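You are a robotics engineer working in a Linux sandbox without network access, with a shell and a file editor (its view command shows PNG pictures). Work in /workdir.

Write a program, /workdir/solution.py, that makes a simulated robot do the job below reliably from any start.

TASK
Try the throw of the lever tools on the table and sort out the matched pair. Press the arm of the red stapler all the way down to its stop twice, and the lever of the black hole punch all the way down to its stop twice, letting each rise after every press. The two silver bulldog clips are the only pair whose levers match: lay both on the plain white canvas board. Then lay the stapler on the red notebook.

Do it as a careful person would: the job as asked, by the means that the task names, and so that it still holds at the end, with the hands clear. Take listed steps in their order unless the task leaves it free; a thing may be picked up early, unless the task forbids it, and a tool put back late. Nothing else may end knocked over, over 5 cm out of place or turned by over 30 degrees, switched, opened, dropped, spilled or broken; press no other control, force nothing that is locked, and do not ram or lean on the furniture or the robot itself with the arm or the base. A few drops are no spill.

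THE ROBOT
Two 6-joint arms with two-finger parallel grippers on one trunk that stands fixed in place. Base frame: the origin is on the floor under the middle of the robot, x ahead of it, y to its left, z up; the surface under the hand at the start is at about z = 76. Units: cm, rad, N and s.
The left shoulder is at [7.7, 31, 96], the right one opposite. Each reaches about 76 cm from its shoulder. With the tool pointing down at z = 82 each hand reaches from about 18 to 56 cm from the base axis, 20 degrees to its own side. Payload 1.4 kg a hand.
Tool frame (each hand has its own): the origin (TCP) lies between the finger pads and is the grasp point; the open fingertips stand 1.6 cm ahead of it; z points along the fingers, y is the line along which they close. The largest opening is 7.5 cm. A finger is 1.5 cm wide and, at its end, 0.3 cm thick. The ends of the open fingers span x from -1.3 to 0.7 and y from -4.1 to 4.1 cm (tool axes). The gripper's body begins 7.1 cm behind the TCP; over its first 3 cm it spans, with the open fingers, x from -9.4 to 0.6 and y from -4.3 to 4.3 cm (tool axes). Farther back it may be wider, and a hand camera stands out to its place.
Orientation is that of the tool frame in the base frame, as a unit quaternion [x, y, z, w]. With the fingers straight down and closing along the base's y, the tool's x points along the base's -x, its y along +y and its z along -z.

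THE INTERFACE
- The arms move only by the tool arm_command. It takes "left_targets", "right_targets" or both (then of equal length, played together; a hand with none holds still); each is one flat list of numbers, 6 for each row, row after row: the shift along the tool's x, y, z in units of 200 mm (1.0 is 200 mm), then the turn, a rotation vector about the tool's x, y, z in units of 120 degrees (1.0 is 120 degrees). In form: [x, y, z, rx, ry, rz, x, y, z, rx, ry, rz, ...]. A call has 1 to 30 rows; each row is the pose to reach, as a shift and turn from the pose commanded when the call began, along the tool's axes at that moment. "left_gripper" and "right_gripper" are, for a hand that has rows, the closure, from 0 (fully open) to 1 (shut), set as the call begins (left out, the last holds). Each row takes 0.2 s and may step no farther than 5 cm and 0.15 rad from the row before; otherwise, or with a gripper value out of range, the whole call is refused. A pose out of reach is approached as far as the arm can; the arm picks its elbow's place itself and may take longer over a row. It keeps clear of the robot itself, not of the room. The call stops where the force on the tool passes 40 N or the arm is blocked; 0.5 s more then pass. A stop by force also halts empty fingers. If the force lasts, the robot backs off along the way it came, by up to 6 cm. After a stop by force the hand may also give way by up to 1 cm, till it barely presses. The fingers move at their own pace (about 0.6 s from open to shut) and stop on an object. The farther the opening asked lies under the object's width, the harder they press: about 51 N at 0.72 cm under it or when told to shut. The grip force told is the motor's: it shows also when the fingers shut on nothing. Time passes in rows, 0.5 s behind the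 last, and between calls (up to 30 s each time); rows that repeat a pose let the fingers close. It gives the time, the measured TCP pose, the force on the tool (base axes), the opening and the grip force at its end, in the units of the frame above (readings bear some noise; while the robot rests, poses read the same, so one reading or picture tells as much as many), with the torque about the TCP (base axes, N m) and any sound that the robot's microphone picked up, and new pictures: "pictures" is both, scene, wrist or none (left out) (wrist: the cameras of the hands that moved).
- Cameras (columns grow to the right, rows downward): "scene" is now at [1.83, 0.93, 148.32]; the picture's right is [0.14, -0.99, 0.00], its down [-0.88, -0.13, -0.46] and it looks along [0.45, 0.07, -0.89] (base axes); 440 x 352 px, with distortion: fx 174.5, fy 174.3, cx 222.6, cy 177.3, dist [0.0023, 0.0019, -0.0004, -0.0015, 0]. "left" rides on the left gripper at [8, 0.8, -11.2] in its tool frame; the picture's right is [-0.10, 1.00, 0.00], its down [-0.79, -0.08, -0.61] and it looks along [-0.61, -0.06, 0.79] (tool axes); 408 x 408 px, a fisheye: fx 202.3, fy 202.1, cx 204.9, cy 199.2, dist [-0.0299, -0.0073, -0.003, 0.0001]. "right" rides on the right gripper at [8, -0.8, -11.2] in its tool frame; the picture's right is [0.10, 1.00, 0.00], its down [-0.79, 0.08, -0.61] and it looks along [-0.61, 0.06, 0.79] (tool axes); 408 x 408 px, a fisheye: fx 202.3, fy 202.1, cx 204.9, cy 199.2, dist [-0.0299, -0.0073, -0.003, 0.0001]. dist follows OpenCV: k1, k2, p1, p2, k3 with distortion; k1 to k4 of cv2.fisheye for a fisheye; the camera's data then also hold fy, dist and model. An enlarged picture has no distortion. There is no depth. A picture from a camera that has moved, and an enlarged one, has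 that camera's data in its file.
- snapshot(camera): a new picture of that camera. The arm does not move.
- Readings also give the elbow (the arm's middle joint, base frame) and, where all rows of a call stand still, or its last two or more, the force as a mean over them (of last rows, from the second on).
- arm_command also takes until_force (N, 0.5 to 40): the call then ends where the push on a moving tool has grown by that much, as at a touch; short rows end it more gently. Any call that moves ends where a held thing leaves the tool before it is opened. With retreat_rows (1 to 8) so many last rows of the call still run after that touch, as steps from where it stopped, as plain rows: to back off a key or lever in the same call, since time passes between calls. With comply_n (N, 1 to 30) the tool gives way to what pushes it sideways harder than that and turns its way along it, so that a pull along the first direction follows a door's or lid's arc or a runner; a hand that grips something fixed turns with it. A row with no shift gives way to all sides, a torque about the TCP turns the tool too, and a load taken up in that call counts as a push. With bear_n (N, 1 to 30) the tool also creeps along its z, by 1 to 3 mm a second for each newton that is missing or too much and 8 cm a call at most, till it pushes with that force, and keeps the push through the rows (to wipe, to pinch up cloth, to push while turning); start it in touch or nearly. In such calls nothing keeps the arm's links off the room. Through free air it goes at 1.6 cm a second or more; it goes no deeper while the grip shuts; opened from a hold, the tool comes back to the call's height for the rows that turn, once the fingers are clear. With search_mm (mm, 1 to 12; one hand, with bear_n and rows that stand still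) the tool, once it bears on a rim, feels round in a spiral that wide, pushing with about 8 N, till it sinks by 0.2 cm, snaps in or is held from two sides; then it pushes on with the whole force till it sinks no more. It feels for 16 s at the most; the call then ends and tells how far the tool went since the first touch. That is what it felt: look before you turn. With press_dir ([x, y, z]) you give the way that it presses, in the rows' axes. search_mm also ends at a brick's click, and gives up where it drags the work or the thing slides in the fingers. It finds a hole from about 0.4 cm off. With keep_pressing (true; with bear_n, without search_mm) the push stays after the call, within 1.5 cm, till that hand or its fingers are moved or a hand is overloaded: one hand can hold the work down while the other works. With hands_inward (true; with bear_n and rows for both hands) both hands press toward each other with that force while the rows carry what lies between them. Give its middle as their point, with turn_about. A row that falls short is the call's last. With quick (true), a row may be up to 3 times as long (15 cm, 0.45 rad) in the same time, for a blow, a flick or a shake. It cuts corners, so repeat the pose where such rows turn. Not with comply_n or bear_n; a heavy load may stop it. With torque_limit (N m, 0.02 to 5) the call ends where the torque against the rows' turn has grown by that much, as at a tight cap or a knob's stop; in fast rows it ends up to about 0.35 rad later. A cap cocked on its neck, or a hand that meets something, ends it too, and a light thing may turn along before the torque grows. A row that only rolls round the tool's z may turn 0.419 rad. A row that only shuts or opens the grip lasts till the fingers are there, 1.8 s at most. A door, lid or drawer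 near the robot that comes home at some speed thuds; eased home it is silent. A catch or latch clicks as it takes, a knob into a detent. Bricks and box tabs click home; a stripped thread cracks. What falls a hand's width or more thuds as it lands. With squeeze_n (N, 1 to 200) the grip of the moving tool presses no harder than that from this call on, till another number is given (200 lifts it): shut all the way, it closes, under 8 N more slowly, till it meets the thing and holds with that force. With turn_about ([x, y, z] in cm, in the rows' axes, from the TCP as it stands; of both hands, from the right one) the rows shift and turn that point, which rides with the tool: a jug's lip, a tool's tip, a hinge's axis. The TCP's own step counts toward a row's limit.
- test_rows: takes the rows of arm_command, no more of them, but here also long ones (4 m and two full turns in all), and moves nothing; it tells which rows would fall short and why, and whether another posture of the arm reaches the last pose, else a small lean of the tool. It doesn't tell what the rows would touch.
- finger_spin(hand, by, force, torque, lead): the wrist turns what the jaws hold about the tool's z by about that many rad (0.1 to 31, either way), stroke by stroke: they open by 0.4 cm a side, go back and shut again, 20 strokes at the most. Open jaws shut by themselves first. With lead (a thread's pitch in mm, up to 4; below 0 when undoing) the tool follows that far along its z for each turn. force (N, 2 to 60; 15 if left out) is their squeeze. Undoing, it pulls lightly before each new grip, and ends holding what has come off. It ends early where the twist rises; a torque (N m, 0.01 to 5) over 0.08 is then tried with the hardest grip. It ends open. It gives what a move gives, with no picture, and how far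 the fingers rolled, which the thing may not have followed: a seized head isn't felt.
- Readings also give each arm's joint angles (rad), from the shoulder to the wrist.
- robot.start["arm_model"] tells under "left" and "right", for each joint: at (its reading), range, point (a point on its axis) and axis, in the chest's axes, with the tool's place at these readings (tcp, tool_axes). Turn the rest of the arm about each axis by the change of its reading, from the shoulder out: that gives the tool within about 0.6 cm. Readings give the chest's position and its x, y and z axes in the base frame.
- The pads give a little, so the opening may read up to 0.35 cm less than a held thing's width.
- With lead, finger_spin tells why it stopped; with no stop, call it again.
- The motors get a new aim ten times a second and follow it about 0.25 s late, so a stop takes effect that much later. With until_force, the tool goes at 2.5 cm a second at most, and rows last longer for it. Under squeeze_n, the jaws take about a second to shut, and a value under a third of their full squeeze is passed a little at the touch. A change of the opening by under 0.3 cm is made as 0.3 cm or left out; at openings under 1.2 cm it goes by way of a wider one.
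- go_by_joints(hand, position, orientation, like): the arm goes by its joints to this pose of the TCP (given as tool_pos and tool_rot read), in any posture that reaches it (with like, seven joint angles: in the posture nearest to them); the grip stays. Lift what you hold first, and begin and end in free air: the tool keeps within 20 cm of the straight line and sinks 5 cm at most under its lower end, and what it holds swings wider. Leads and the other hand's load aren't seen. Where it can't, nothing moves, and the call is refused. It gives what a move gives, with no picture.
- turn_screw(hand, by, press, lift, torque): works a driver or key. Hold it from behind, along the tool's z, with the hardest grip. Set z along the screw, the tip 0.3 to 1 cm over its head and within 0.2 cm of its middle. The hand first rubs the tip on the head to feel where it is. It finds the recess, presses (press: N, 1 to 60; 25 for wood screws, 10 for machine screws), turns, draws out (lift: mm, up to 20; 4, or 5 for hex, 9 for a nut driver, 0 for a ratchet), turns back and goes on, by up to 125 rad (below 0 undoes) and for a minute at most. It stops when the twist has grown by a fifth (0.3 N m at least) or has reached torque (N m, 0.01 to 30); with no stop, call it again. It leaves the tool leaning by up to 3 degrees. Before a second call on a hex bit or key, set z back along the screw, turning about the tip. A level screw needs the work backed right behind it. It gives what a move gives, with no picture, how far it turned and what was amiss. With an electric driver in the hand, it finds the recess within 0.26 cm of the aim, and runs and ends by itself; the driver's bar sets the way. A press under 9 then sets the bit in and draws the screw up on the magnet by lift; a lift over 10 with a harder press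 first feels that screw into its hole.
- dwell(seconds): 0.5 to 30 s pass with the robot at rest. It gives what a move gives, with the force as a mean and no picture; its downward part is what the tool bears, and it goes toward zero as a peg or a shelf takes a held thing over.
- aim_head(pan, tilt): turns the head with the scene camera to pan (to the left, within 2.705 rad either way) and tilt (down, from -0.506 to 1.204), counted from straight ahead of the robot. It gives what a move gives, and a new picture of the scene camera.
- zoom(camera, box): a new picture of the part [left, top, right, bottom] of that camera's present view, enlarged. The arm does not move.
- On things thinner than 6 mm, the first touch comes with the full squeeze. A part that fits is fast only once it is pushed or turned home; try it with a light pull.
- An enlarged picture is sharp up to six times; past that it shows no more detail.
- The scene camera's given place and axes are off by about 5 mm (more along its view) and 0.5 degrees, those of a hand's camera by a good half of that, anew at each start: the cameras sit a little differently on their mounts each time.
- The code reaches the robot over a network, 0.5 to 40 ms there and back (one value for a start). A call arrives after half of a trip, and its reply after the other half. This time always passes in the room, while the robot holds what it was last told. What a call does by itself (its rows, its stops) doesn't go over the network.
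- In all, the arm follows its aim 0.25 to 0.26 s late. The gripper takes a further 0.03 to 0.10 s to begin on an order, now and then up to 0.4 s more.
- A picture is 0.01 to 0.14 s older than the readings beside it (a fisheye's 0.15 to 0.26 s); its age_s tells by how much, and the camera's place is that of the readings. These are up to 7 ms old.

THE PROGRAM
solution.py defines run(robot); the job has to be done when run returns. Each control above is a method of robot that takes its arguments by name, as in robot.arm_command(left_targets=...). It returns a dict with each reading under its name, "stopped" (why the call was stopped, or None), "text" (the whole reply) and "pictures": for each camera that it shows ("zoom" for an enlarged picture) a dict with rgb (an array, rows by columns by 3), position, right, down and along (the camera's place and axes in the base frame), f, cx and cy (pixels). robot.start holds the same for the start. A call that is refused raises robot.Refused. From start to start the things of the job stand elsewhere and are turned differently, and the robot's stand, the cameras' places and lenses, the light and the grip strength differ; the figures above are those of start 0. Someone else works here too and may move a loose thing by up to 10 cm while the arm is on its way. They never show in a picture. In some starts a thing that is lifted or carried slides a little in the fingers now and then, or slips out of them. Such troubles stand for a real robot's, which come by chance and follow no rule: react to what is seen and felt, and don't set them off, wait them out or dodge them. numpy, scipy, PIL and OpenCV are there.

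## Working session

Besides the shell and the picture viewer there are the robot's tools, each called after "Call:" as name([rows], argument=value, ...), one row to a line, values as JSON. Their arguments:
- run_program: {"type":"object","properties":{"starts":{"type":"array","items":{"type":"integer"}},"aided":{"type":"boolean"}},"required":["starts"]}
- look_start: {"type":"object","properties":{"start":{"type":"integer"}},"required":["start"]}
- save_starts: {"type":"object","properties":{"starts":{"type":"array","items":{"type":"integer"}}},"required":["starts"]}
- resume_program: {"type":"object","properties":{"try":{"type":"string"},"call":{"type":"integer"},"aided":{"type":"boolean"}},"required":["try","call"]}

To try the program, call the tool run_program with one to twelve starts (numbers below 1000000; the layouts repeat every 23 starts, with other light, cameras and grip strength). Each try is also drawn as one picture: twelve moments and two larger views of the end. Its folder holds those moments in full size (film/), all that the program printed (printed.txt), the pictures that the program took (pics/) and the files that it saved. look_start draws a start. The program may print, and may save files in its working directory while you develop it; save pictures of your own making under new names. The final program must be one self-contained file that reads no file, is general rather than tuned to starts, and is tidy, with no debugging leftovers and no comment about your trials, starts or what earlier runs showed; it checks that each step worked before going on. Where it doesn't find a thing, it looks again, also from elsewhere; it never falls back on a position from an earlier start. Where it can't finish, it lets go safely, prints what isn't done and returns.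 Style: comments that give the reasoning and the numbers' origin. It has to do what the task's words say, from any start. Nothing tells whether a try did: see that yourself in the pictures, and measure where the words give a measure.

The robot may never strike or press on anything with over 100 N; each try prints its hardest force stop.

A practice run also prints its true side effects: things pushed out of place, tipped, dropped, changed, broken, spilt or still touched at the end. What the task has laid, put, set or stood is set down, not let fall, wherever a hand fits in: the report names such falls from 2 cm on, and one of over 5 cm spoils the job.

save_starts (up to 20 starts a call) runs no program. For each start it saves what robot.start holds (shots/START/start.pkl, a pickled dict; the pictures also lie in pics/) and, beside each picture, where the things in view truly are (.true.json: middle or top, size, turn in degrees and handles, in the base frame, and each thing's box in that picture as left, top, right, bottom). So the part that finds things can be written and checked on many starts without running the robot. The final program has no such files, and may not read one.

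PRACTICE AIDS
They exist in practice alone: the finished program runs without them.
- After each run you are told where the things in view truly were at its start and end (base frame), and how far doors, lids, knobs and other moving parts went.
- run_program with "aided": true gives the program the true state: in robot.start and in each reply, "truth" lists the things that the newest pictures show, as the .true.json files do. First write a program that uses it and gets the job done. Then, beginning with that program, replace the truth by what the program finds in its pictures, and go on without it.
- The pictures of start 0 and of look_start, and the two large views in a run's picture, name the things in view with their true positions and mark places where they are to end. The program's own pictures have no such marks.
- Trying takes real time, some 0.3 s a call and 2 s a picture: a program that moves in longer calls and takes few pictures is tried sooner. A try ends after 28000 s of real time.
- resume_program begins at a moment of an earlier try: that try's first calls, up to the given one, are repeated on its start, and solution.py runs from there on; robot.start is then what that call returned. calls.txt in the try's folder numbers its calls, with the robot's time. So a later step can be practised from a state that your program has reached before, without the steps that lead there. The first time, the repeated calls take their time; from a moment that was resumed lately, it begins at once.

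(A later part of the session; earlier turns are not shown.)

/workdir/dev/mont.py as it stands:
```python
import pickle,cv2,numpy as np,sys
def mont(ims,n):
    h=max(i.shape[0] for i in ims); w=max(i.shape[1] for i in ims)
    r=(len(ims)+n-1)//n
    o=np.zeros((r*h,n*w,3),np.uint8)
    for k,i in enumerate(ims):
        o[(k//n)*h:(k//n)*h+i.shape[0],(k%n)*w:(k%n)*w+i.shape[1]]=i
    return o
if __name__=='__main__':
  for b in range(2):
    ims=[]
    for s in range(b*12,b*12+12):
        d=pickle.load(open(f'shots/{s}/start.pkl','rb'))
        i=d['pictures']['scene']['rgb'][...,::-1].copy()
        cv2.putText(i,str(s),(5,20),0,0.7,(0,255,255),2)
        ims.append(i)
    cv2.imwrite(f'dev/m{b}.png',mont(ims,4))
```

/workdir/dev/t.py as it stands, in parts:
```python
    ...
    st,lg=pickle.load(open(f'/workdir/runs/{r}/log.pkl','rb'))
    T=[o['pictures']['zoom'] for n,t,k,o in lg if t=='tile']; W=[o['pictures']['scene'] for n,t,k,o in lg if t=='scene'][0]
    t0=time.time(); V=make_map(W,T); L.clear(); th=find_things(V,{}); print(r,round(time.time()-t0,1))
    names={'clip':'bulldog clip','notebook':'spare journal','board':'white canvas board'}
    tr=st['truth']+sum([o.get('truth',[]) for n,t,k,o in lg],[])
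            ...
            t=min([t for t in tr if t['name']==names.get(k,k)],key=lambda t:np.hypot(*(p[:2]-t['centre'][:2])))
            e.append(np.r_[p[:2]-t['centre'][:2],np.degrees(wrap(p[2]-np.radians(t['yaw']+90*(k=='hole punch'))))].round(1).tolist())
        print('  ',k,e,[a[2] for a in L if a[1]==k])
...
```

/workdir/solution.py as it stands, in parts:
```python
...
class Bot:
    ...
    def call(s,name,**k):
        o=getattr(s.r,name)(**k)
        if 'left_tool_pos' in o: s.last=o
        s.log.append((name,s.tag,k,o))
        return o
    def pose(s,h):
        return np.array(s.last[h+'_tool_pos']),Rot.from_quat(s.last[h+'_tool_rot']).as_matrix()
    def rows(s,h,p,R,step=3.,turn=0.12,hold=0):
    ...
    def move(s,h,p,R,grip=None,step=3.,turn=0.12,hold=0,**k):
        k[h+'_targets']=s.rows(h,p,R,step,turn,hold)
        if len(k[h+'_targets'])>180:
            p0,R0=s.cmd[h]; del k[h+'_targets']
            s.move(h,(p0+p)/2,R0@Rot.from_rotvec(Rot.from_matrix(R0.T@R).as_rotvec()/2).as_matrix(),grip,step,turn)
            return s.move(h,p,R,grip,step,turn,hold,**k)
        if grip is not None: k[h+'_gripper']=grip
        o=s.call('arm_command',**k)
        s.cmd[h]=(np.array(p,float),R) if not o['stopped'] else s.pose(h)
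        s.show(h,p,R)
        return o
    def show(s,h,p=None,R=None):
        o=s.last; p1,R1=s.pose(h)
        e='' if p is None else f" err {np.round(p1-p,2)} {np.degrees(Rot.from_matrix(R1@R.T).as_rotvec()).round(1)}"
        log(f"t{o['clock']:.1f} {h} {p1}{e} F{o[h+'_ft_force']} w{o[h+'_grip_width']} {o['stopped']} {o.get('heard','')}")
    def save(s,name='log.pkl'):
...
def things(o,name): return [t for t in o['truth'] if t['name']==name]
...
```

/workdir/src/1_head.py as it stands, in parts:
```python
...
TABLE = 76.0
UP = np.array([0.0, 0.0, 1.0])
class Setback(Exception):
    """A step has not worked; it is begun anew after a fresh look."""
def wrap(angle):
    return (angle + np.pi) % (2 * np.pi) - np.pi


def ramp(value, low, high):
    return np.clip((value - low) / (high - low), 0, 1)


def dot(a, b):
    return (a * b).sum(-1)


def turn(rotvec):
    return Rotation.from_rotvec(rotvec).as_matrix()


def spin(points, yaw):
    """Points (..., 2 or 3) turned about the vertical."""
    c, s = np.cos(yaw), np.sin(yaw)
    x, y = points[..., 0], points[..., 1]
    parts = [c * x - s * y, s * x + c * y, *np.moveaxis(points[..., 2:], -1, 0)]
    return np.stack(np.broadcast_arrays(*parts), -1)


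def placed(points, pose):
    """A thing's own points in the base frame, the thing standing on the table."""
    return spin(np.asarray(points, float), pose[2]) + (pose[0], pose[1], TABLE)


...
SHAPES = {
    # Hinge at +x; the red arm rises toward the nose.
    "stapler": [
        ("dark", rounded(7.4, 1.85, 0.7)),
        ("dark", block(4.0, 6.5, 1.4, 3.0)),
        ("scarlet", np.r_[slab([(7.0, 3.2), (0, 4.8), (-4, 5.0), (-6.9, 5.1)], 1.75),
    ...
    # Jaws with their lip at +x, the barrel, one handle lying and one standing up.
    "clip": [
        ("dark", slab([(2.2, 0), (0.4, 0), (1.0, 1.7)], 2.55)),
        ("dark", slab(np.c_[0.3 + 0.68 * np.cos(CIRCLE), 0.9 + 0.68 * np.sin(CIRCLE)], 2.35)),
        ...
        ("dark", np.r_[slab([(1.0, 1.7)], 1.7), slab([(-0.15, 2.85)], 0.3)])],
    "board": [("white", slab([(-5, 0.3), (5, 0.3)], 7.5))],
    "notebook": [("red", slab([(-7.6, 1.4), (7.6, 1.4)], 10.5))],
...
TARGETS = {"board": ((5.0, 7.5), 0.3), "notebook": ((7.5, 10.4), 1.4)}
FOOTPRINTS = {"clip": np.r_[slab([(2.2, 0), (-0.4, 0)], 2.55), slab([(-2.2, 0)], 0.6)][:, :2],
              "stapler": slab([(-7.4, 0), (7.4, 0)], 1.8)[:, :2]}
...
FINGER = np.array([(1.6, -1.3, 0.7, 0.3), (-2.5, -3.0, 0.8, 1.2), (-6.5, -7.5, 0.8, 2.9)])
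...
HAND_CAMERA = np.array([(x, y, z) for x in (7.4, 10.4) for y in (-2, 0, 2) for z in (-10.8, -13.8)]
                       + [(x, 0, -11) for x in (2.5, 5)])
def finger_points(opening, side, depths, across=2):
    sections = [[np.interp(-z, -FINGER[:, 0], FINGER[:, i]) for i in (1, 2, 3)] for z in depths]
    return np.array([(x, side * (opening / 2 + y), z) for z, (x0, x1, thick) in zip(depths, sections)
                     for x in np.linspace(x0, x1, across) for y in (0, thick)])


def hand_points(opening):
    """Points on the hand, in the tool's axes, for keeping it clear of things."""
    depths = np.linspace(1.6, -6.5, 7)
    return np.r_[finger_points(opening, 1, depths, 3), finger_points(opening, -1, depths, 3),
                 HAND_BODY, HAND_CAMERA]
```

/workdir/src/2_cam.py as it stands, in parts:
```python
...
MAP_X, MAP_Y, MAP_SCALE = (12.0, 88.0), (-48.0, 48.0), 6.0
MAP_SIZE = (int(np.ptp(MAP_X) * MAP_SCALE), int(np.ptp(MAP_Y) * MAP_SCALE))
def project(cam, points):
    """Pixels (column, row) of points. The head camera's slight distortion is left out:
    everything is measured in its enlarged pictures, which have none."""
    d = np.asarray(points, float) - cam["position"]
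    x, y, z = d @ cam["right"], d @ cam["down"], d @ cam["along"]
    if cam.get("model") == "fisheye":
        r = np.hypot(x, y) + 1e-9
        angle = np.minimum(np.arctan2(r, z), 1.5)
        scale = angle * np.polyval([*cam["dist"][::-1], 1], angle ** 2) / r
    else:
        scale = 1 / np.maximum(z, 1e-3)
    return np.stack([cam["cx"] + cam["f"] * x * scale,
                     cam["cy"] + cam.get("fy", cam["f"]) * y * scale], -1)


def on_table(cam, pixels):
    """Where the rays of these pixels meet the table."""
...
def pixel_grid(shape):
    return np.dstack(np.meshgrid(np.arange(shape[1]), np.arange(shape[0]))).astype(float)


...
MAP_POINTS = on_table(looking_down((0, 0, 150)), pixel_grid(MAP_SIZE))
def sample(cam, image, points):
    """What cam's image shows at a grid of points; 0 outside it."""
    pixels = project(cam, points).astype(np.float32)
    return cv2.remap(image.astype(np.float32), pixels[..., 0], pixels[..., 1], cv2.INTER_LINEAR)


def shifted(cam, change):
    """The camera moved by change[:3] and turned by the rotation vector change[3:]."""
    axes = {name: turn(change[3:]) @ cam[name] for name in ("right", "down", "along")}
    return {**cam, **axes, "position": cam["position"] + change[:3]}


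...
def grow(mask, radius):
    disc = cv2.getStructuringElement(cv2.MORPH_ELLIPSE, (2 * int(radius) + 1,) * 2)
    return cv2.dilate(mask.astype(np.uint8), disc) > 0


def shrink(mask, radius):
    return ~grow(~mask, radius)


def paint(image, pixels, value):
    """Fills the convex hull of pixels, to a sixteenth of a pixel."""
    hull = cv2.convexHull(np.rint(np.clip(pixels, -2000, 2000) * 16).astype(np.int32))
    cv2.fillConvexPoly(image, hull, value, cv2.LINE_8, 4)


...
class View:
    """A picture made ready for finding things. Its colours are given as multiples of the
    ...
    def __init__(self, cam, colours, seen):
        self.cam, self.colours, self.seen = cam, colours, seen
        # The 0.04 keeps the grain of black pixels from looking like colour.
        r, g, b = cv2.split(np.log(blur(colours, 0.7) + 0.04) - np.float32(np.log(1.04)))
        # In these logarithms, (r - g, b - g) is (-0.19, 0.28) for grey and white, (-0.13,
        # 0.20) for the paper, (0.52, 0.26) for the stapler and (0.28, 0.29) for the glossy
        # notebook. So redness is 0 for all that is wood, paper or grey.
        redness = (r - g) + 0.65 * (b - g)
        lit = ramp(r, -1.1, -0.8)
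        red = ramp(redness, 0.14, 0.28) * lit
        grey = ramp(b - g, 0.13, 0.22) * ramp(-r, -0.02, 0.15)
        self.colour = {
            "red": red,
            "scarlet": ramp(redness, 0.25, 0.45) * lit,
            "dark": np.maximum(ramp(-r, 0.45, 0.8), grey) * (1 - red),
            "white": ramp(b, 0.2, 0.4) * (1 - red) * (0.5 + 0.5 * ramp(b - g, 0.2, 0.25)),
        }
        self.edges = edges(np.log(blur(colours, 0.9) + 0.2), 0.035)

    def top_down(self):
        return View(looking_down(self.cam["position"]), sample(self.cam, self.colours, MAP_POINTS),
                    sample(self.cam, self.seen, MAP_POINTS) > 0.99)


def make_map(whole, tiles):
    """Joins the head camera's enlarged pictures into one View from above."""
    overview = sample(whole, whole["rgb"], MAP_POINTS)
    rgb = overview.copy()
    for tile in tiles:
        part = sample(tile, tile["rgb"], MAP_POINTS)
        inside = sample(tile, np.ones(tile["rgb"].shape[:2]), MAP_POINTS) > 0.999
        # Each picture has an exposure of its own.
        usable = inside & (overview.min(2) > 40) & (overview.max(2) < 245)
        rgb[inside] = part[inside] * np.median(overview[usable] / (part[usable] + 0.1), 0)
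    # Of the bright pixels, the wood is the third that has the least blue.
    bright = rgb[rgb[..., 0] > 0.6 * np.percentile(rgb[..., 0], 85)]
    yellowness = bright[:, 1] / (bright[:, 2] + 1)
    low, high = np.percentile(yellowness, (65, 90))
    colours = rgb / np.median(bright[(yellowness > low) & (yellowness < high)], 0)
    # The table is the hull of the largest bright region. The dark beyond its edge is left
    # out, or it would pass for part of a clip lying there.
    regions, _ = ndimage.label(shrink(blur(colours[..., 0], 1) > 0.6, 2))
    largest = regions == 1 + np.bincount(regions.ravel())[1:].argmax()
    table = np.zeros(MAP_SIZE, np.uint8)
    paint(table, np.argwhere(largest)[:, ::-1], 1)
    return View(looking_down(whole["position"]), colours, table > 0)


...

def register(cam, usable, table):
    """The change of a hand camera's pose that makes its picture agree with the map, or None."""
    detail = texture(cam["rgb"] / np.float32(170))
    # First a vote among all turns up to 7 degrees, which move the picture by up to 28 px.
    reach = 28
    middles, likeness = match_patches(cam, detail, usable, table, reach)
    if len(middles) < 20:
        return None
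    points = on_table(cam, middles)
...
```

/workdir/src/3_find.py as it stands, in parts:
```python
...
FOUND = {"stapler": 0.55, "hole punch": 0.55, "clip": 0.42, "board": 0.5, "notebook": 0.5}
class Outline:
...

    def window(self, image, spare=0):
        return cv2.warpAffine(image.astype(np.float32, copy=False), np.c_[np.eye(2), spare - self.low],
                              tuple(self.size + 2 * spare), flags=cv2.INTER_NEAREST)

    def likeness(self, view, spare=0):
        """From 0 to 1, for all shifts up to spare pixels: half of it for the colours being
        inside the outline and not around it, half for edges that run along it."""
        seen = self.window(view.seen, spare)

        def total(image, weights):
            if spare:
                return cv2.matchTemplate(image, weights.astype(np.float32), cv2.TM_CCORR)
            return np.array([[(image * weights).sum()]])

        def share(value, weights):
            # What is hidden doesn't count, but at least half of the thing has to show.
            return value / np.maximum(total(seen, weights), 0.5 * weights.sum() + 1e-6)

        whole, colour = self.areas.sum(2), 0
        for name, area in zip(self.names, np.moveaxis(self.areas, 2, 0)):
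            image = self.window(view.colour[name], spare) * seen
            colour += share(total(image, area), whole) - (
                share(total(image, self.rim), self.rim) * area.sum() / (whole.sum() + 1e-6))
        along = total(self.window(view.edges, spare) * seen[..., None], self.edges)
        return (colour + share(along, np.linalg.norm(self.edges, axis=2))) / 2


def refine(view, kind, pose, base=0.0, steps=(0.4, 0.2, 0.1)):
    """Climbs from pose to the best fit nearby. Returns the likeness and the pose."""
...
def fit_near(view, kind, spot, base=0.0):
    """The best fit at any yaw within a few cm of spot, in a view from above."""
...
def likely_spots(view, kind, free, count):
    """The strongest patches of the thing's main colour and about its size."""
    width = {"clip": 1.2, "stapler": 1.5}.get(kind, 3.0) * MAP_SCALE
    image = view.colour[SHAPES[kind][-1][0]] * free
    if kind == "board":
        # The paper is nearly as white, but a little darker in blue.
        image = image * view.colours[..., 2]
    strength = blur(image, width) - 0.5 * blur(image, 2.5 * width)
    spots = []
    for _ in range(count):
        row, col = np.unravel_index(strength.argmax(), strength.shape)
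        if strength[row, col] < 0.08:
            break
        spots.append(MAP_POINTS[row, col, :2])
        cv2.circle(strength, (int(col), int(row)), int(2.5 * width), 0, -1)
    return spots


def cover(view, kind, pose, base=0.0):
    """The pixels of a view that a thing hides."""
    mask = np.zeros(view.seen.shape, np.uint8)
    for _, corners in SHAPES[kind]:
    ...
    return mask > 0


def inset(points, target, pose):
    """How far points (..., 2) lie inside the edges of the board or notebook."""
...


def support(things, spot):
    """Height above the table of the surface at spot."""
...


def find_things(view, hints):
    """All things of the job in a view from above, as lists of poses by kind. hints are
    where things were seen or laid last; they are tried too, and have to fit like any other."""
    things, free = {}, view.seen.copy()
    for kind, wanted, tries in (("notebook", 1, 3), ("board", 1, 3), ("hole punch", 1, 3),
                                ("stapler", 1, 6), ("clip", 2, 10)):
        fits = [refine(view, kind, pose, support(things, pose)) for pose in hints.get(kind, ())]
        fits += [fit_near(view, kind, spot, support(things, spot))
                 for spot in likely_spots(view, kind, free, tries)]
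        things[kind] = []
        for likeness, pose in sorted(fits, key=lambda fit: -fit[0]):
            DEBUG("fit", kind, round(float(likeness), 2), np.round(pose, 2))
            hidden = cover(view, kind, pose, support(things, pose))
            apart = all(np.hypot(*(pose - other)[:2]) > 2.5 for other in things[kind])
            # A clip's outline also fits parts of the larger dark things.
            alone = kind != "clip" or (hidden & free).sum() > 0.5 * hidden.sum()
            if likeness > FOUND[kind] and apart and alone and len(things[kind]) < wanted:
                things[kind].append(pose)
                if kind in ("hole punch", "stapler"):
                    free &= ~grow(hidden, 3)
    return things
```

View /workdir/dev/a.png

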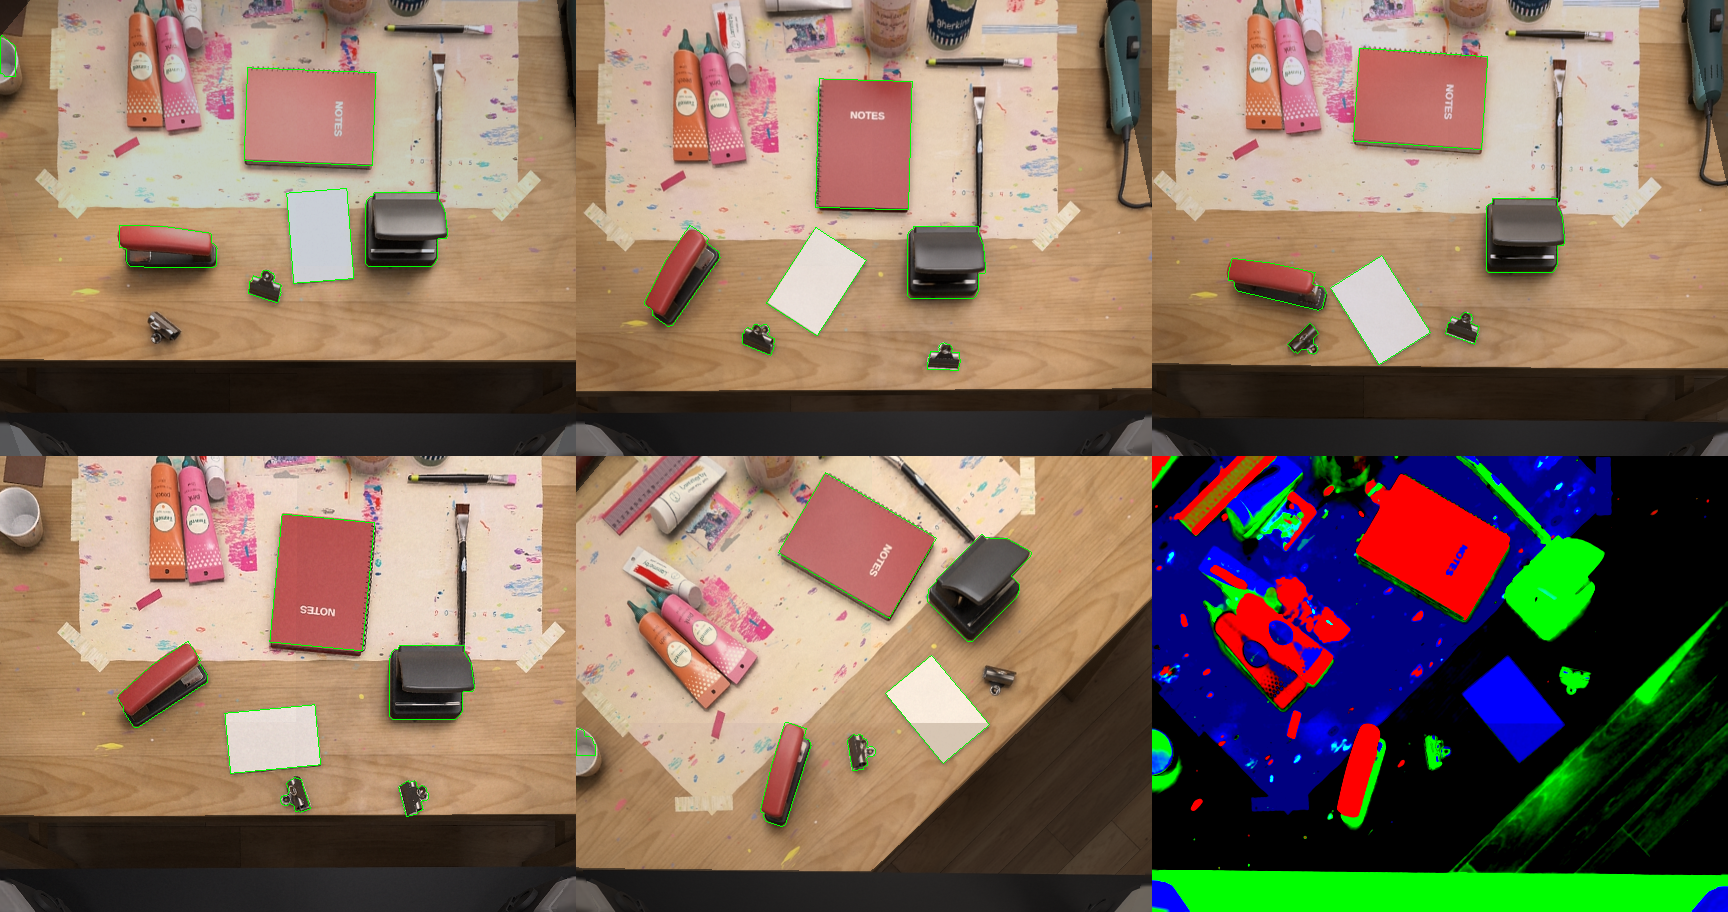

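```bash
cd /workdir/src; python3 - <<'E'
import re
s=open('1_head.py').read()
a=s.index('    "clip": [\n'); b=s.index('    "board": [')
s=s[:a]+s[a:b].replace('"dark"','"metal"')+s[b:]
open('1_head.py','w').write(s)
s=open('2_cam.py').read()
s=s.replace('''        self.colour = {
            "red": red,''','''        dark = np.maximum(ramp(-r, 0.45, 0.8), grey) * (1 - red)
        # Bright steel is grey with black reflections close by, and glints in between.
        near_black = cv2.dilate(ramp(-r, 0.8, 1.2), np.ones((11, 11)))
        self.colour = {
            "red": red,''').replace('''            "dark": np.maximum(ramp(-r, 0.45, 0.8), grey) * (1 - red),
''','''            "dark": dark,
            "metal": cv2.morphologyEx(dark * near_black, cv2.MORPH_CLOSE, np.ones((5, 5))),
''')
s=s.replace('''    rgb = overview.copy()
''','''    rgb, weight = 1e-3 * overview, 1e-3
''').replace('''        rgb[inside] = part[inside] * np.median(overview[usable] / (part[usable] + 0.1), 0)
''','''        part *= np.median(overview[usable] / (part[usable] + 0.1), 0)
        feather = cv2.distanceTransform(inside.astype(np.uint8), cv2.DIST_L1, 3).clip(0, 30)[..., None]
        rgb, weight = rgb + feather * part, weight + feather
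    rgb /= weight
''')
open('2_cam.py','w').write(s)
s=open('3_find.py').read()
a=s.index('    def window('); b=s.index('    def likeness(')
s=s[:a]+'''    def window(self, image, spare):
        image = image.view(np.uint8) if image.dtype == bool else image
        return cv2.warpAffine(image, np.c_[np.eye(2), spare - self.low], tuple(self.size + 2 * spare),
                              flags=cv2.INTER_NEAREST).astype(np.float32)

'''+s[b:]
s=s.replace('''    spots = []
    for _ in range(count):''','''    # Nothing of the job is out of the arms' reach, while much clutter is.
    reach = np.hypot(MAP_POINTS[..., 0] - 6, np.abs(MAP_POINTS[..., 1]) - 30)
    strength *= (reach < {"clip": 66, "notebook": 90}.get(kind, 74)) & (np.abs(MAP_POINTS[..., 1]) < 44)
    spots = []
    for _ in range(count):''')
s=s.replace('''        fits += [fit_near(view, kind, spot, support(things, spot))
                 for spot in likely_spots(view, kind, free, tries)]
''','''        if sum(likeness > FOUND[kind] + 0.15 for likeness, _ in fits) < wanted:
            fits += [fit_near(view, kind, spot, support(things, spot))
                     for spot in likely_spots(view, kind, free, tries)]
''')
open('3_find.py','w').write(s)
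E
cat > 4_arm.py <<'E'
# ---------------------------------------------------------------- the arms

# Lengths and joint ranges from robot.start["arm_model"]. The joints are counted as: swing,
# upper arm from the vertical, elbow from straight, wrist pitch, wrist yaw, roll.
UPPER_ARM, FOREARM, WRIST_LINK = 26.4, 25.22, 7.38
TCP_FROM_WRIST = np.array([4.43, 0, 16.64])
JOINT_LOW = np.array([-2.0, -1.53, 0.15, -1.77 + 0.48, -1.53, -2.05])
JOINT_HIGH = np.array([2.0, 2.05, 2.81, 1.53 + 0.24, 1.53, 2.05])

# Expected sizes of what puts the readings off: the six joints' zeros, then a shift and a
# turn at the tool (the hand camera's mount), then the same at the table (the head camera's).
ERROR_SIZES = np.repeat([0.02, 0.04, 0.5, 0.02, 0.8, 0.01], 3)
# Scatter of one measured hand pose: shift, turn.
SIGHTING_NOISE = np.repeat([0.15, 0.005], 3)


def tool_axes(pose):
    """Columns x, y, z of the tool. At yaw 0 the hand camera is on the robot's side;
    tilt swings the fingers forward, away from the camera."""
    yaw, tilt = pose[..., 3], pose[..., 4]
    c, s, zero = np.cos(tilt), np.sin(tilt), np.zeros_like(tilt)
    columns = ([-c, zero, -s], [zero, zero + 1, zero], [s, zero, -c])
    return np.stack([spin(np.stack(column, -1), yaw) for column in columns], -1)


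def carried(points, pose):
    """Points given in the tool's axes, in the base frame: (..., points, 3)."""
    return points @ np.swapaxes(tool_axes(pose), -1, -2) + pose[..., None, :3]


def raised(pose, height, back=0.0):
    """The hand's pose higher up, drawn back along the fingers by the share back."""
    pose = np.array(pose, float)
    behind = -back * height * np.tan(pose[..., 4])
    pose[..., :3] += np.stack([behind * np.cos(pose[..., 3]), behind * np.sin(pose[..., 3]),
                               height + 0 * behind], -1)
    return pose


class Arm:
    """An arm's geometry, and what has been learned about the error of its readings."""

    def __init__(self, name, start):
        self.name = name
        self.side = 1 if name == "left" else -1
        model, chest = start["arm_model"][name], np.array(start["chest position"])
        self.root = chest + (*model["point"][0][:2], model["point"][1][2])
        self.sightings = []
        self.errors = np.zeros(len(ERROR_SIZES))

    def solve(self, position, axes):
        """Joint angles for a tool pose, with a point on each joint's axis and that axis.
        Out of reach, the elbow's angle is negative by 0.1 for each cm that is missing."""
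        wrist = position - axes @ TCP_FROM_WRIST
        swing = np.arctan2(wrist[..., 1] - self.root[1], wrist[..., 0] - self.root[0])
        out, across = spin(np.array([1.0, 0, 0]), swing), spin(np.array([0, 1.0, 0]), swing)

        def lean(angle):
            return np.sin(angle)[..., None] * out + np.cos(angle)[..., None] * UP

        along = axes[..., 2]
        pitch = np.arctan2(dot(along, out), along[..., 2]) % (2 * np.pi)
        shoulder, knuckle = self.root + 2 * out, wrist - WRIST_LINK * lean(pitch)
        span = np.linalg.norm(knuckle - shoulder, axis=-1)
        bend = np.arccos(np.clip((span ** 2 - UPPER_ARM ** 2 - FOREARM ** 2) / (2 * UPPER_ARM * FOREARM), -1, 1))
        upper = np.arctan2(dot(knuckle - shoulder, out), (knuckle - shoulder)[..., 2]) - np.arctan2(
            FOREARM * np.sin(bend), UPPER_ARM + FOREARM * np.cos(bend))
        pivot = lean(pitch + np.pi / 2)
        angles = np.stack([swing, upper, bend - 0.1 * np.maximum(span - UPPER_ARM - FOREARM, 0),
                           pitch - upper - bend - 0.24, np.arcsin(np.clip(dot(along, across), -1, 1)),
                           np.arctan2(dot(axes[..., 1], pivot), dot(axes[..., 0], pivot))], -1)
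        points = [self.root, shoulder, shoulder + UPPER_ARM * lean(upper), knuckle, wrist, wrist]
        return angles, points, [UP, across, across, across, pivot, along]

    def error_effects(self, position, axes):
        """The tool's shift and turn for one unit of each error: (..., 6, errors)."""
        _, points, directions = self.solve(position, axes)
        own, fixed = list(np.moveaxis(axes, -1, 0)), list(np.eye(3))
        effects = [(np.cross(d, position - p), d) for p, d in zip(points, directions)]
        effects += [(d, 0 * d) for d in own] + [(0 * d, d) for d in own]
        effects += [(d, 0 * d) for d in fixed] + [(np.cross(d, position - (45, 0, TABLE)), d) for d in fixed]
        return np.stack([np.concatenate([part + 0 * position for part in pair], -1) for pair in effects], -1)

    def error_at(self, position, axes):
        return self.error_effects(position, axes) @ self.errors

    def learn(self, position, axes, error):
        """Takes in one measured error at a true pose. The newest one counts most, since the
        hand is about to work right there."""
        self.sightings.append((self.error_effects(position, axes), error))
        weights = [1 / SIGHTING_NOISE] * (len(self.sightings) - 1) + [4 / SIGHTING_NOISE]
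        a = np.concatenate([w[:, None] * e * ERROR_SIZES for w, (e, _) in zip(weights, self.sightings)])
        b = np.concatenate([w * e for w, (_, e) in zip(weights, self.sightings)])
        self.errors = ERROR_SIZES * np.linalg.solve(a.T @ a + np.eye(len(ERROR_SIZES)), a.T @ b)

    def as_read(self, pose):
        """The readings at which the hand truly has this pose."""
        position, axes = pose[..., :3], tool_axes(pose)
        error = self.error_at(position, axes)
        return position - error[..., :3], turn(-error[..., 3:].reshape(-1, 3)).reshape(axes.shape) @ axes

    def as_true(self, position, axes):
        true = position, axes
        for _ in range(3):
            error = self.error_at(*true)
            true = position + error[:3], turn(error[3:]) @ axes
        return true

    def margin(self, pose):
        """How far the nearest joint is from its end at these poses; negative if out of reach."""
        angles, points, _ = self.solve(*self.as_read(pose))
        # The wrist also has to stay 16 cm from the trunk's axis.
        from_trunk = np.minimum(*(np.hypot(p[..., 0], p[..., 1]) for p in points[3:5]))
        return np.minimum(np.minimum(angles - JOINT_LOW, JOINT_HIGH - angles).min(-1), 0.1 * (from_trunk - 16))

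    def unwound(self, pose):
        """The same poses, their yaw within half a turn of the way the arm points. Between two
        such poses the wrist rolls the way that stays within its range."""
        pose = np.array(pose, float)
        swing = np.arctan2(pose[..., 1] - self.root[1], pose[..., 0] - self.root[0])
        pose[..., 3] = swing + wrap(pose[..., 3] - swing)
        return pose


class Hand(Arm):
    """An arm that moves. Rows count from the commanded pose, so that is kept track of."""

    def __init__(self, name, robot):
        super().__init__(name, robot.start)
        self.robot, self.reply = robot, robot.start
        self.resync()

    def reading(self):
        return (np.array(self.reply[self.name + "_tool_pos"]),
                Rotation.from_quat(self.reply[self.name + "_tool_rot"]).as_matrix())

    def position(self):
        return self.as_true(*self.reading())[0]

    def opening(self):
        return self.reply[self.name + "_grip_width"]

    def push(self):
        """The upward force on the tool."""
        return self.reply.get(self.name + "_mean force", self.reply[self.name + "_ft_force"])[2]

    def resync(self):
        """Takes the pose where the hand has come to rest for the commanded one."""
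        self.command = self.reading()
        position, axes = self.as_true(*self.command)
        self.aim = self.unwound(np.r_[position, np.arctan2(-axes[0, 1], axes[1, 1]),
                                      np.arctan2(-axes[2, 0], -axes[2, 2])])

    def move(self, *poses, pace=3.0, rest=0, opening=None, picture=False):
        """Goes through poses in straight lines at pace cm a row, then rests for rest rows."""
        path = [self.aim]
        for pose in poses:
            change = pose - path[-1]
            count = int(max(np.linalg.norm(change[:3]) / pace, np.hypot(*change[3:]) / min(0.11, 0.05 * pace))) + 1
            path += list(np.linspace(path[-1], pose, count + 1)[1:])
        path = np.array(path[1:] + path[-1:] * rest)
        for first in range(0, len(path), 30):
            part = path[first:first + 30]
            (positions, axes), (origin, frame) = self.as_read(part), self.command
            rows = np.c_[(positions - origin) @ frame / 20,
                         Rotation.from_matrix(frame.T @ axes).as_rotvec() / np.radians(120)]
            order = {self.name + "_targets": rows.ravel().tolist()}
            if opening is not None:
                order[self.name + "_gripper"] = float(np.clip(1 - opening / 7.5, 0, 1))
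            if picture and first + 30 >= len(path):
                order["pictures"] = "wrist"
            self.reply = self.robot.arm_command(**order)
            DEBUG("move", self.name, self.reply["clock"], part[-1].round(2), "err", (self.position() - part[-1, :3]).round(2), "F", self.reply[self.name + "_ft_force"], "w", self.opening(), self.reply["stopped"], self.reply.get("heard", ""), [l for l in self.reply["text"].split("\n") if "reach" in l or "short" in l])
            if self.reply["stopped"] or "short by" in self.reply["text"]:
                self.resync()
                raise Setback(f"the {self.name} arm stopped: {self.reply['stopped'] or 'out of reach'}")
            self.aim, self.command = part[-1], (positions[-1], axes[-1])

    def settle(self, pose, tolerance=0.2):
        """Takes out what friction and load leave between the hand and the pose. More than
        1.6 cm is not that: the hand is then caught on something."""
        for _ in range(3):
            miss = np.linalg.norm(self.position() - pose[:3])
            if miss < tolerance:
                return
            if miss > 1.6 + tolerance:
                raise Setback(f"the {self.name} hand is held up by something")
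            self.resync()
            self.move(pose, rest=1)

    def grip(self, opening):
        # The fingers take up to 0.4 s to begin and 0.6 s to travel.
        self.move(rest=4, opening=opening)

    def hides(self, cam, shape):
        """The pixels of the hand camera's picture that show the hand itself."""
        position, axes = self.reading()
        mask = np.zeros(shape, np.uint8)
        for side in (-1, 1):
            for depths in (FINGER[:2, 0], FINGER[1:, 0]):
                paint(mask, project(cam, finger_points(self.opening(), side, depths) @ axes.T + position), 1)
        # Below the fingers' roots the picture shows little but the gripper and the room.
        mask[int(project(cam, position + axes @ (0.8, 0, -6.0))[1]):] = 1
        return grow(mask, 8)

    def look(self, table, held=None):
        """Learns the hand's true pose from the picture of the last move, and returns that
        picture as a View. held: the parts of a thing in the fingers, in the tool's axes."""
        cam = self.reply["pictures"][self.name]
        rgb, (position, axes) = cam["rgb"].astype(np.float32), self.reading()
        hidden = self.hides(cam, rgb.shape[:2]).astype(np.uint8)
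        for corners in held or ():
            thing = np.zeros_like(hidden)
            paint(thing, project(cam, corners @ axes.T + position), 1)
            hidden |= grow(thing, 12)
        pixels = pixel_grid(hidden.shape)
        # The fisheye's circle is dark beyond 1.05 focal lengths from its middle.
        seen = (hidden == 0) & (np.linalg.norm(pixels - (cam["cx"], cam["cy"]), axis=2) < 1.02 * cam["f"])

        def corrected():
            true_position, true_axes = self.as_true(position, axes)
            twist = true_axes @ axes.T
            shift = true_position + twist @ (cam["position"] - position) - cam["position"]
            return shifted(cam, np.r_[shift, Rotation.from_matrix(twist).as_rotvec()])

        guess, (true_position, true_axes) = corrected(), self.as_true(position, axes)
        change = register(guess, seen, table)
        DEBUG("register", self.name, None if change is None else np.r_[change[:3], np.degrees(change[3:])].round(2))
        # Once the errors are roughly known, a large change can only be a false match.
        if change is not None and (len(self.sightings) < 2 or (
                np.linalg.norm(change[:3]) < 1.5 and np.linalg.norm(change[3:]) < 0.06)):
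            twist = turn(change[3:])
            true_position = guess["position"] + change[:3] + twist @ (true_position - guess["position"])
            true_axes = twist @ true_axes
            self.learn(true_position, true_axes, np.r_[
                true_position - position, Rotation.from_matrix(true_axes @ axes.T).as_rotvec()])
        cam = corrected()
        # The colours are matched to the map's on the table close to the hand.
        points = on_table(cam, pixels)
        mapped = sample(table.cam, table.colours, points)
        on_top = sample(table.cam, table.seen, points) > 0.99
        usable = seen & on_top & (mapped.min(2) > 0.6) & (np.linalg.norm(points - position, axis=2) < 30)
        if usable.sum() < 500:
            raise Setback(f"the {self.name} hand's camera doesn't see the table")
        colours = rgb * np.median(mapped[usable] / (rgb[usable] + 1), 0)
        # Off the table, what is dark may be the floor as well as a thing.
        return View(cam, colours, seen & (on_top | (colours[..., 0] > 0.75)))


E
sed -i 's/^JOINT_LOW = .*/JOINT_LOW = np.array([-2.0, -1.53, 0.15, -1.53, -1.53, -2.05])/; s/^JOINT_HIGH = .*/JOINT_HIGH = np.array([2.0, 2.05, 2.81, 1.53, 1.53, 2.05])/' 4_arm.py
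cat > 5_plan.py <<'E'
# ---------------------------------------------------------------- planning

# The hand travels with its lowest point 3 cm over the tallest thing, the punch.
TRAVEL = TABLE + 12.5
# From this far over a grasp or a lever, the hand camera checks the thing a last time.
HOVER = 4.5
# The tool's point that goes to a lever: the middle of the shut fingertips.
FINGERTIP = np.array([-0.3, 0, 1.6])

# Where a lever is pressed (the thing's own x), its height there at rest and at its stop
# (9 and 16 degrees about hinges 11 and 6.5 cm away), and the push to be reached. The
# springs alone take 6 and 14 N.
LEVERS = {"stapler": (-4.8, 5.65, 3.95, 14.0), "hole punch": (-3.4, 7.1, 4.9, 23.0)}

# How things are held: the thing's own point, the tool's point that goes there, the shifts
# along the thing and the tilts to choose from, the width between the fingers, and the
# heights to carry it at. Clips are taken by their two ends, which leaves the levers alone;
# the stapler by the sides of its arm, since that gives the camera room when the hand
# tilts to reach far.
GRASPS = {
    "clip": dict(point=(0.7, 0, 0.95), pad=(-0.3, 0, 1.0), shifts=(0,),
                 tilts=(0, 0.15, 0.3, 0.45, 0.6), width=5.1, heights=(2.0, 3.0, 4.5, 7.0, 9.5)),
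    "stapler": dict(point=(0.5, 0, 4.0), pad=(-0.3, 0, 0), shifts=(0, -1.5, 1.5, -3, 3),
                    tilts=(0, 0.3, 0.5, 0.62, 0.72, 0.8, 0.87), width=3.6, heights=(3.2, 4.5, 7.0, 9.5)),
}


class Obstacles:
    """The distance to the nearest thing on the table, on a grid of half a cm."""

    def __init__(self, table, things, without=None):
        heights = np.zeros(MAP_SIZE, np.float32)
        known = np.zeros(MAP_SIZE, bool)
        for kind, poses in things.items():
            for pose in poses:
                base = 0.0 if kind in TARGETS else support(things, pose)
                known |= cover(table, kind, pose, base)
                for _, corners in SHAPES[kind] if pose is not without and kind != "board" else ():
                    part = np.zeros(MAP_SIZE, np.float32)
                    paint(part, project(table.cam, placed(corners * (1, 1, 0), pose)), base + corners[:, 2].max())
                    heights = np.maximum(heights, part)
        # Any other sizeable red or dark patch may be a paint tube or the like, 3 cm high.
        other = (np.maximum(table.colour["red"], table.colour["dark"]) > 0.5) & shrink(table.seen, 6) & ~grow(known, 6)
        self.things = self.distances(heights)
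        self.clutter = self.distances(3.0 * grow(shrink(other, 6), 6))

    @staticmethod
    def distances(heights):
        filled = heights[::3, ::3, None] > np.arange(0.25, 14, 0.5)
        if not filled.any():
            return np.full(filled.shape, 20.0)
        return ndimage.distance_transform_edt(~filled, 0.5) - 0.25

    def clearance(self, points):
        """The least distance of points (..., n, 3) from anything. Clutter is only a guess, so
        it never counts as a certain collision."""
        cell = np.rint(np.stack([MAP_X[1] - points[..., 0], MAP_Y[1] - points[..., 1],
                                 points[..., 2] - TABLE - 0.25], -1) * 2).astype(int)
        cell = tuple(np.moveaxis(np.clip(cell, 0, np.array(self.things.shape) - 1), -1, 0))
        return np.minimum(self.things[cell], np.maximum(self.clutter[cell], 0.6)).min(-1)

    def room(self, pose, points):
        """The clearance of the hand at these poses; its camera has to clear the table too."""
        camera = carried(HAND_CAMERA, pose)[..., 2].min(-1) - TABLE
        return np.minimum(self.clearance(carried(points, pose)), camera)


def strain(margin):
    """The cost of a joint margin: none from 0.3 rad on, forbidding under 0.04."""
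    return np.where(margin < 0.04, np.inf, 4 * ramp(margin, 0.3, 0.04) ** 2)


def crowding(room):
    """The cost of a clearance: none from 2 cm on, forbidding under 0.3."""
    return np.where(room < 0.3, np.inf, 6 * ramp(room, 2.0, 0.3) ** 2)


def approach(pose):
    """The way down to a pose: at travel height, and at the hover."""
    hover = raised(pose, HOVER, 0.4)
    return raised(hover, np.maximum(TRAVEL - hover[..., 2], 0.5), 0.4), hover


def hand_pose(arm, point, pad, yaw, tilt):
    """The poses at which the tool's point pad is at point."""
    pose = np.stack(np.broadcast_arrays(*np.moveaxis(point, -1, 0), yaw, tilt), -1).astype(float)
    pose[..., :3] -= tool_axes(pose) @ np.asarray(pad, float)
    return arm.unwound(pose)


def reach_cost(arm, pose):
    return strain(np.min([arm.margin(p) for p in (pose, *approach(pose))], 0))


def press_pose(arm, kind, thing, turned, tilt):
    """The shut fingertips just touching the lever; tilted, they touch with their rear corner."""
    x, height = LEVERS[kind][:2]
    return hand_pose(arm, placed((x, 0, height), thing) + np.multiply.outer(np.sin(tilt), UP),
                     FINGERTIP, thing[2] + turned, tilt)


def plan_press(arms, kind, thing, obstacles, penalty):
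    """Returns the arm, and the hand's turn against the thing and its tilt."""
    turned, tilt = np.mgrid[0:2 * np.pi:np.pi / 12, 0:0.7:0.13].reshape(2, -1)
    options = []
    for arm in arms:
        pose = press_pose(arm, kind, thing, turned, tilt)
        # Upright is best; so is the fingertips' 2 cm edge lying across the lever.
        cost = (reach_cost(arm, pose) + crowding(obstacles.room(raised(pose, -2.5), hand_points(0)))
                + 5 * tilt + 0.7 * np.abs(np.cos(turned)) + penalty.get(arm.name, 0)
                + 0.02 * np.hypot(*(thing - arm.root)[:2]))
        options += zip(cost, [arm] * len(cost), turned, tilt)
    cost, *choice = min(options, key=lambda option: option[0])
    if not np.isfinite(cost):
        raise Setback(f"no hand reaches the {kind}")
    return choice


class Grasp:
    """One way to hold a thing: with which arm, which way round, where and how tilted."""

    def __init__(self, arm, kind, flip, shift, tilt):
        self.arm, self.kind, self.flip, self.shift, self.tilt = arm, kind, flip, shift, tilt
        self.width = GRASPS[kind]["width"]
        # Closer to its hinge, the stapler's arm is lower.
        self.point = np.array(GRASPS[kind]["point"]) + shift * np.array([1, 0, -0.12])
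        pose = self.pose(np.zeros(3), 0.0)
        self.parts = [(corners + TABLE * UP - pose[:3]) @ tool_axes(pose) for _, corners in SHAPES[kind]]
        # The corners of the parts, and points between them, stand for the thing in collisions.
        self.points = np.concatenate([share * part + (1 - share) * np.roll(part, 2, 0)
                                      for part in self.parts for share in (1, 0.67, 0.33)])

    def pose(self, thing, base):
        """The hand's poses for a thing at poses (..., 3) on a surface base over the table."""
        point = spin(self.point, thing[..., 2]) + np.stack(np.broadcast_arrays(
            thing[..., 0], thing[..., 1], TABLE + base), -1)
        return hand_pose(self.arm, point, GRASPS[self.kind]["pad"], thing[..., 2] + self.flip, self.tilt)


def footprint(kind, pose):
    return spin(FOOTPRINTS[kind], pose[..., None, 2]) + pose[..., None, :2]


def lies_on(kind, pose, target, target_pose):
    """A clip has to be wholly on the board; the stapler may jut out a little at one end."""
    return inset(footprint(kind, pose), target, target_pose).min() > {"clip": -0.1, "stapler": -2.8}[kind]


def berths(kind, target, target_pose, other):
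    """Poses for a thing on its target, and their costs. other: a clip that is yet to come."""
    (half_x, half_y), _ = TARGETS[target]
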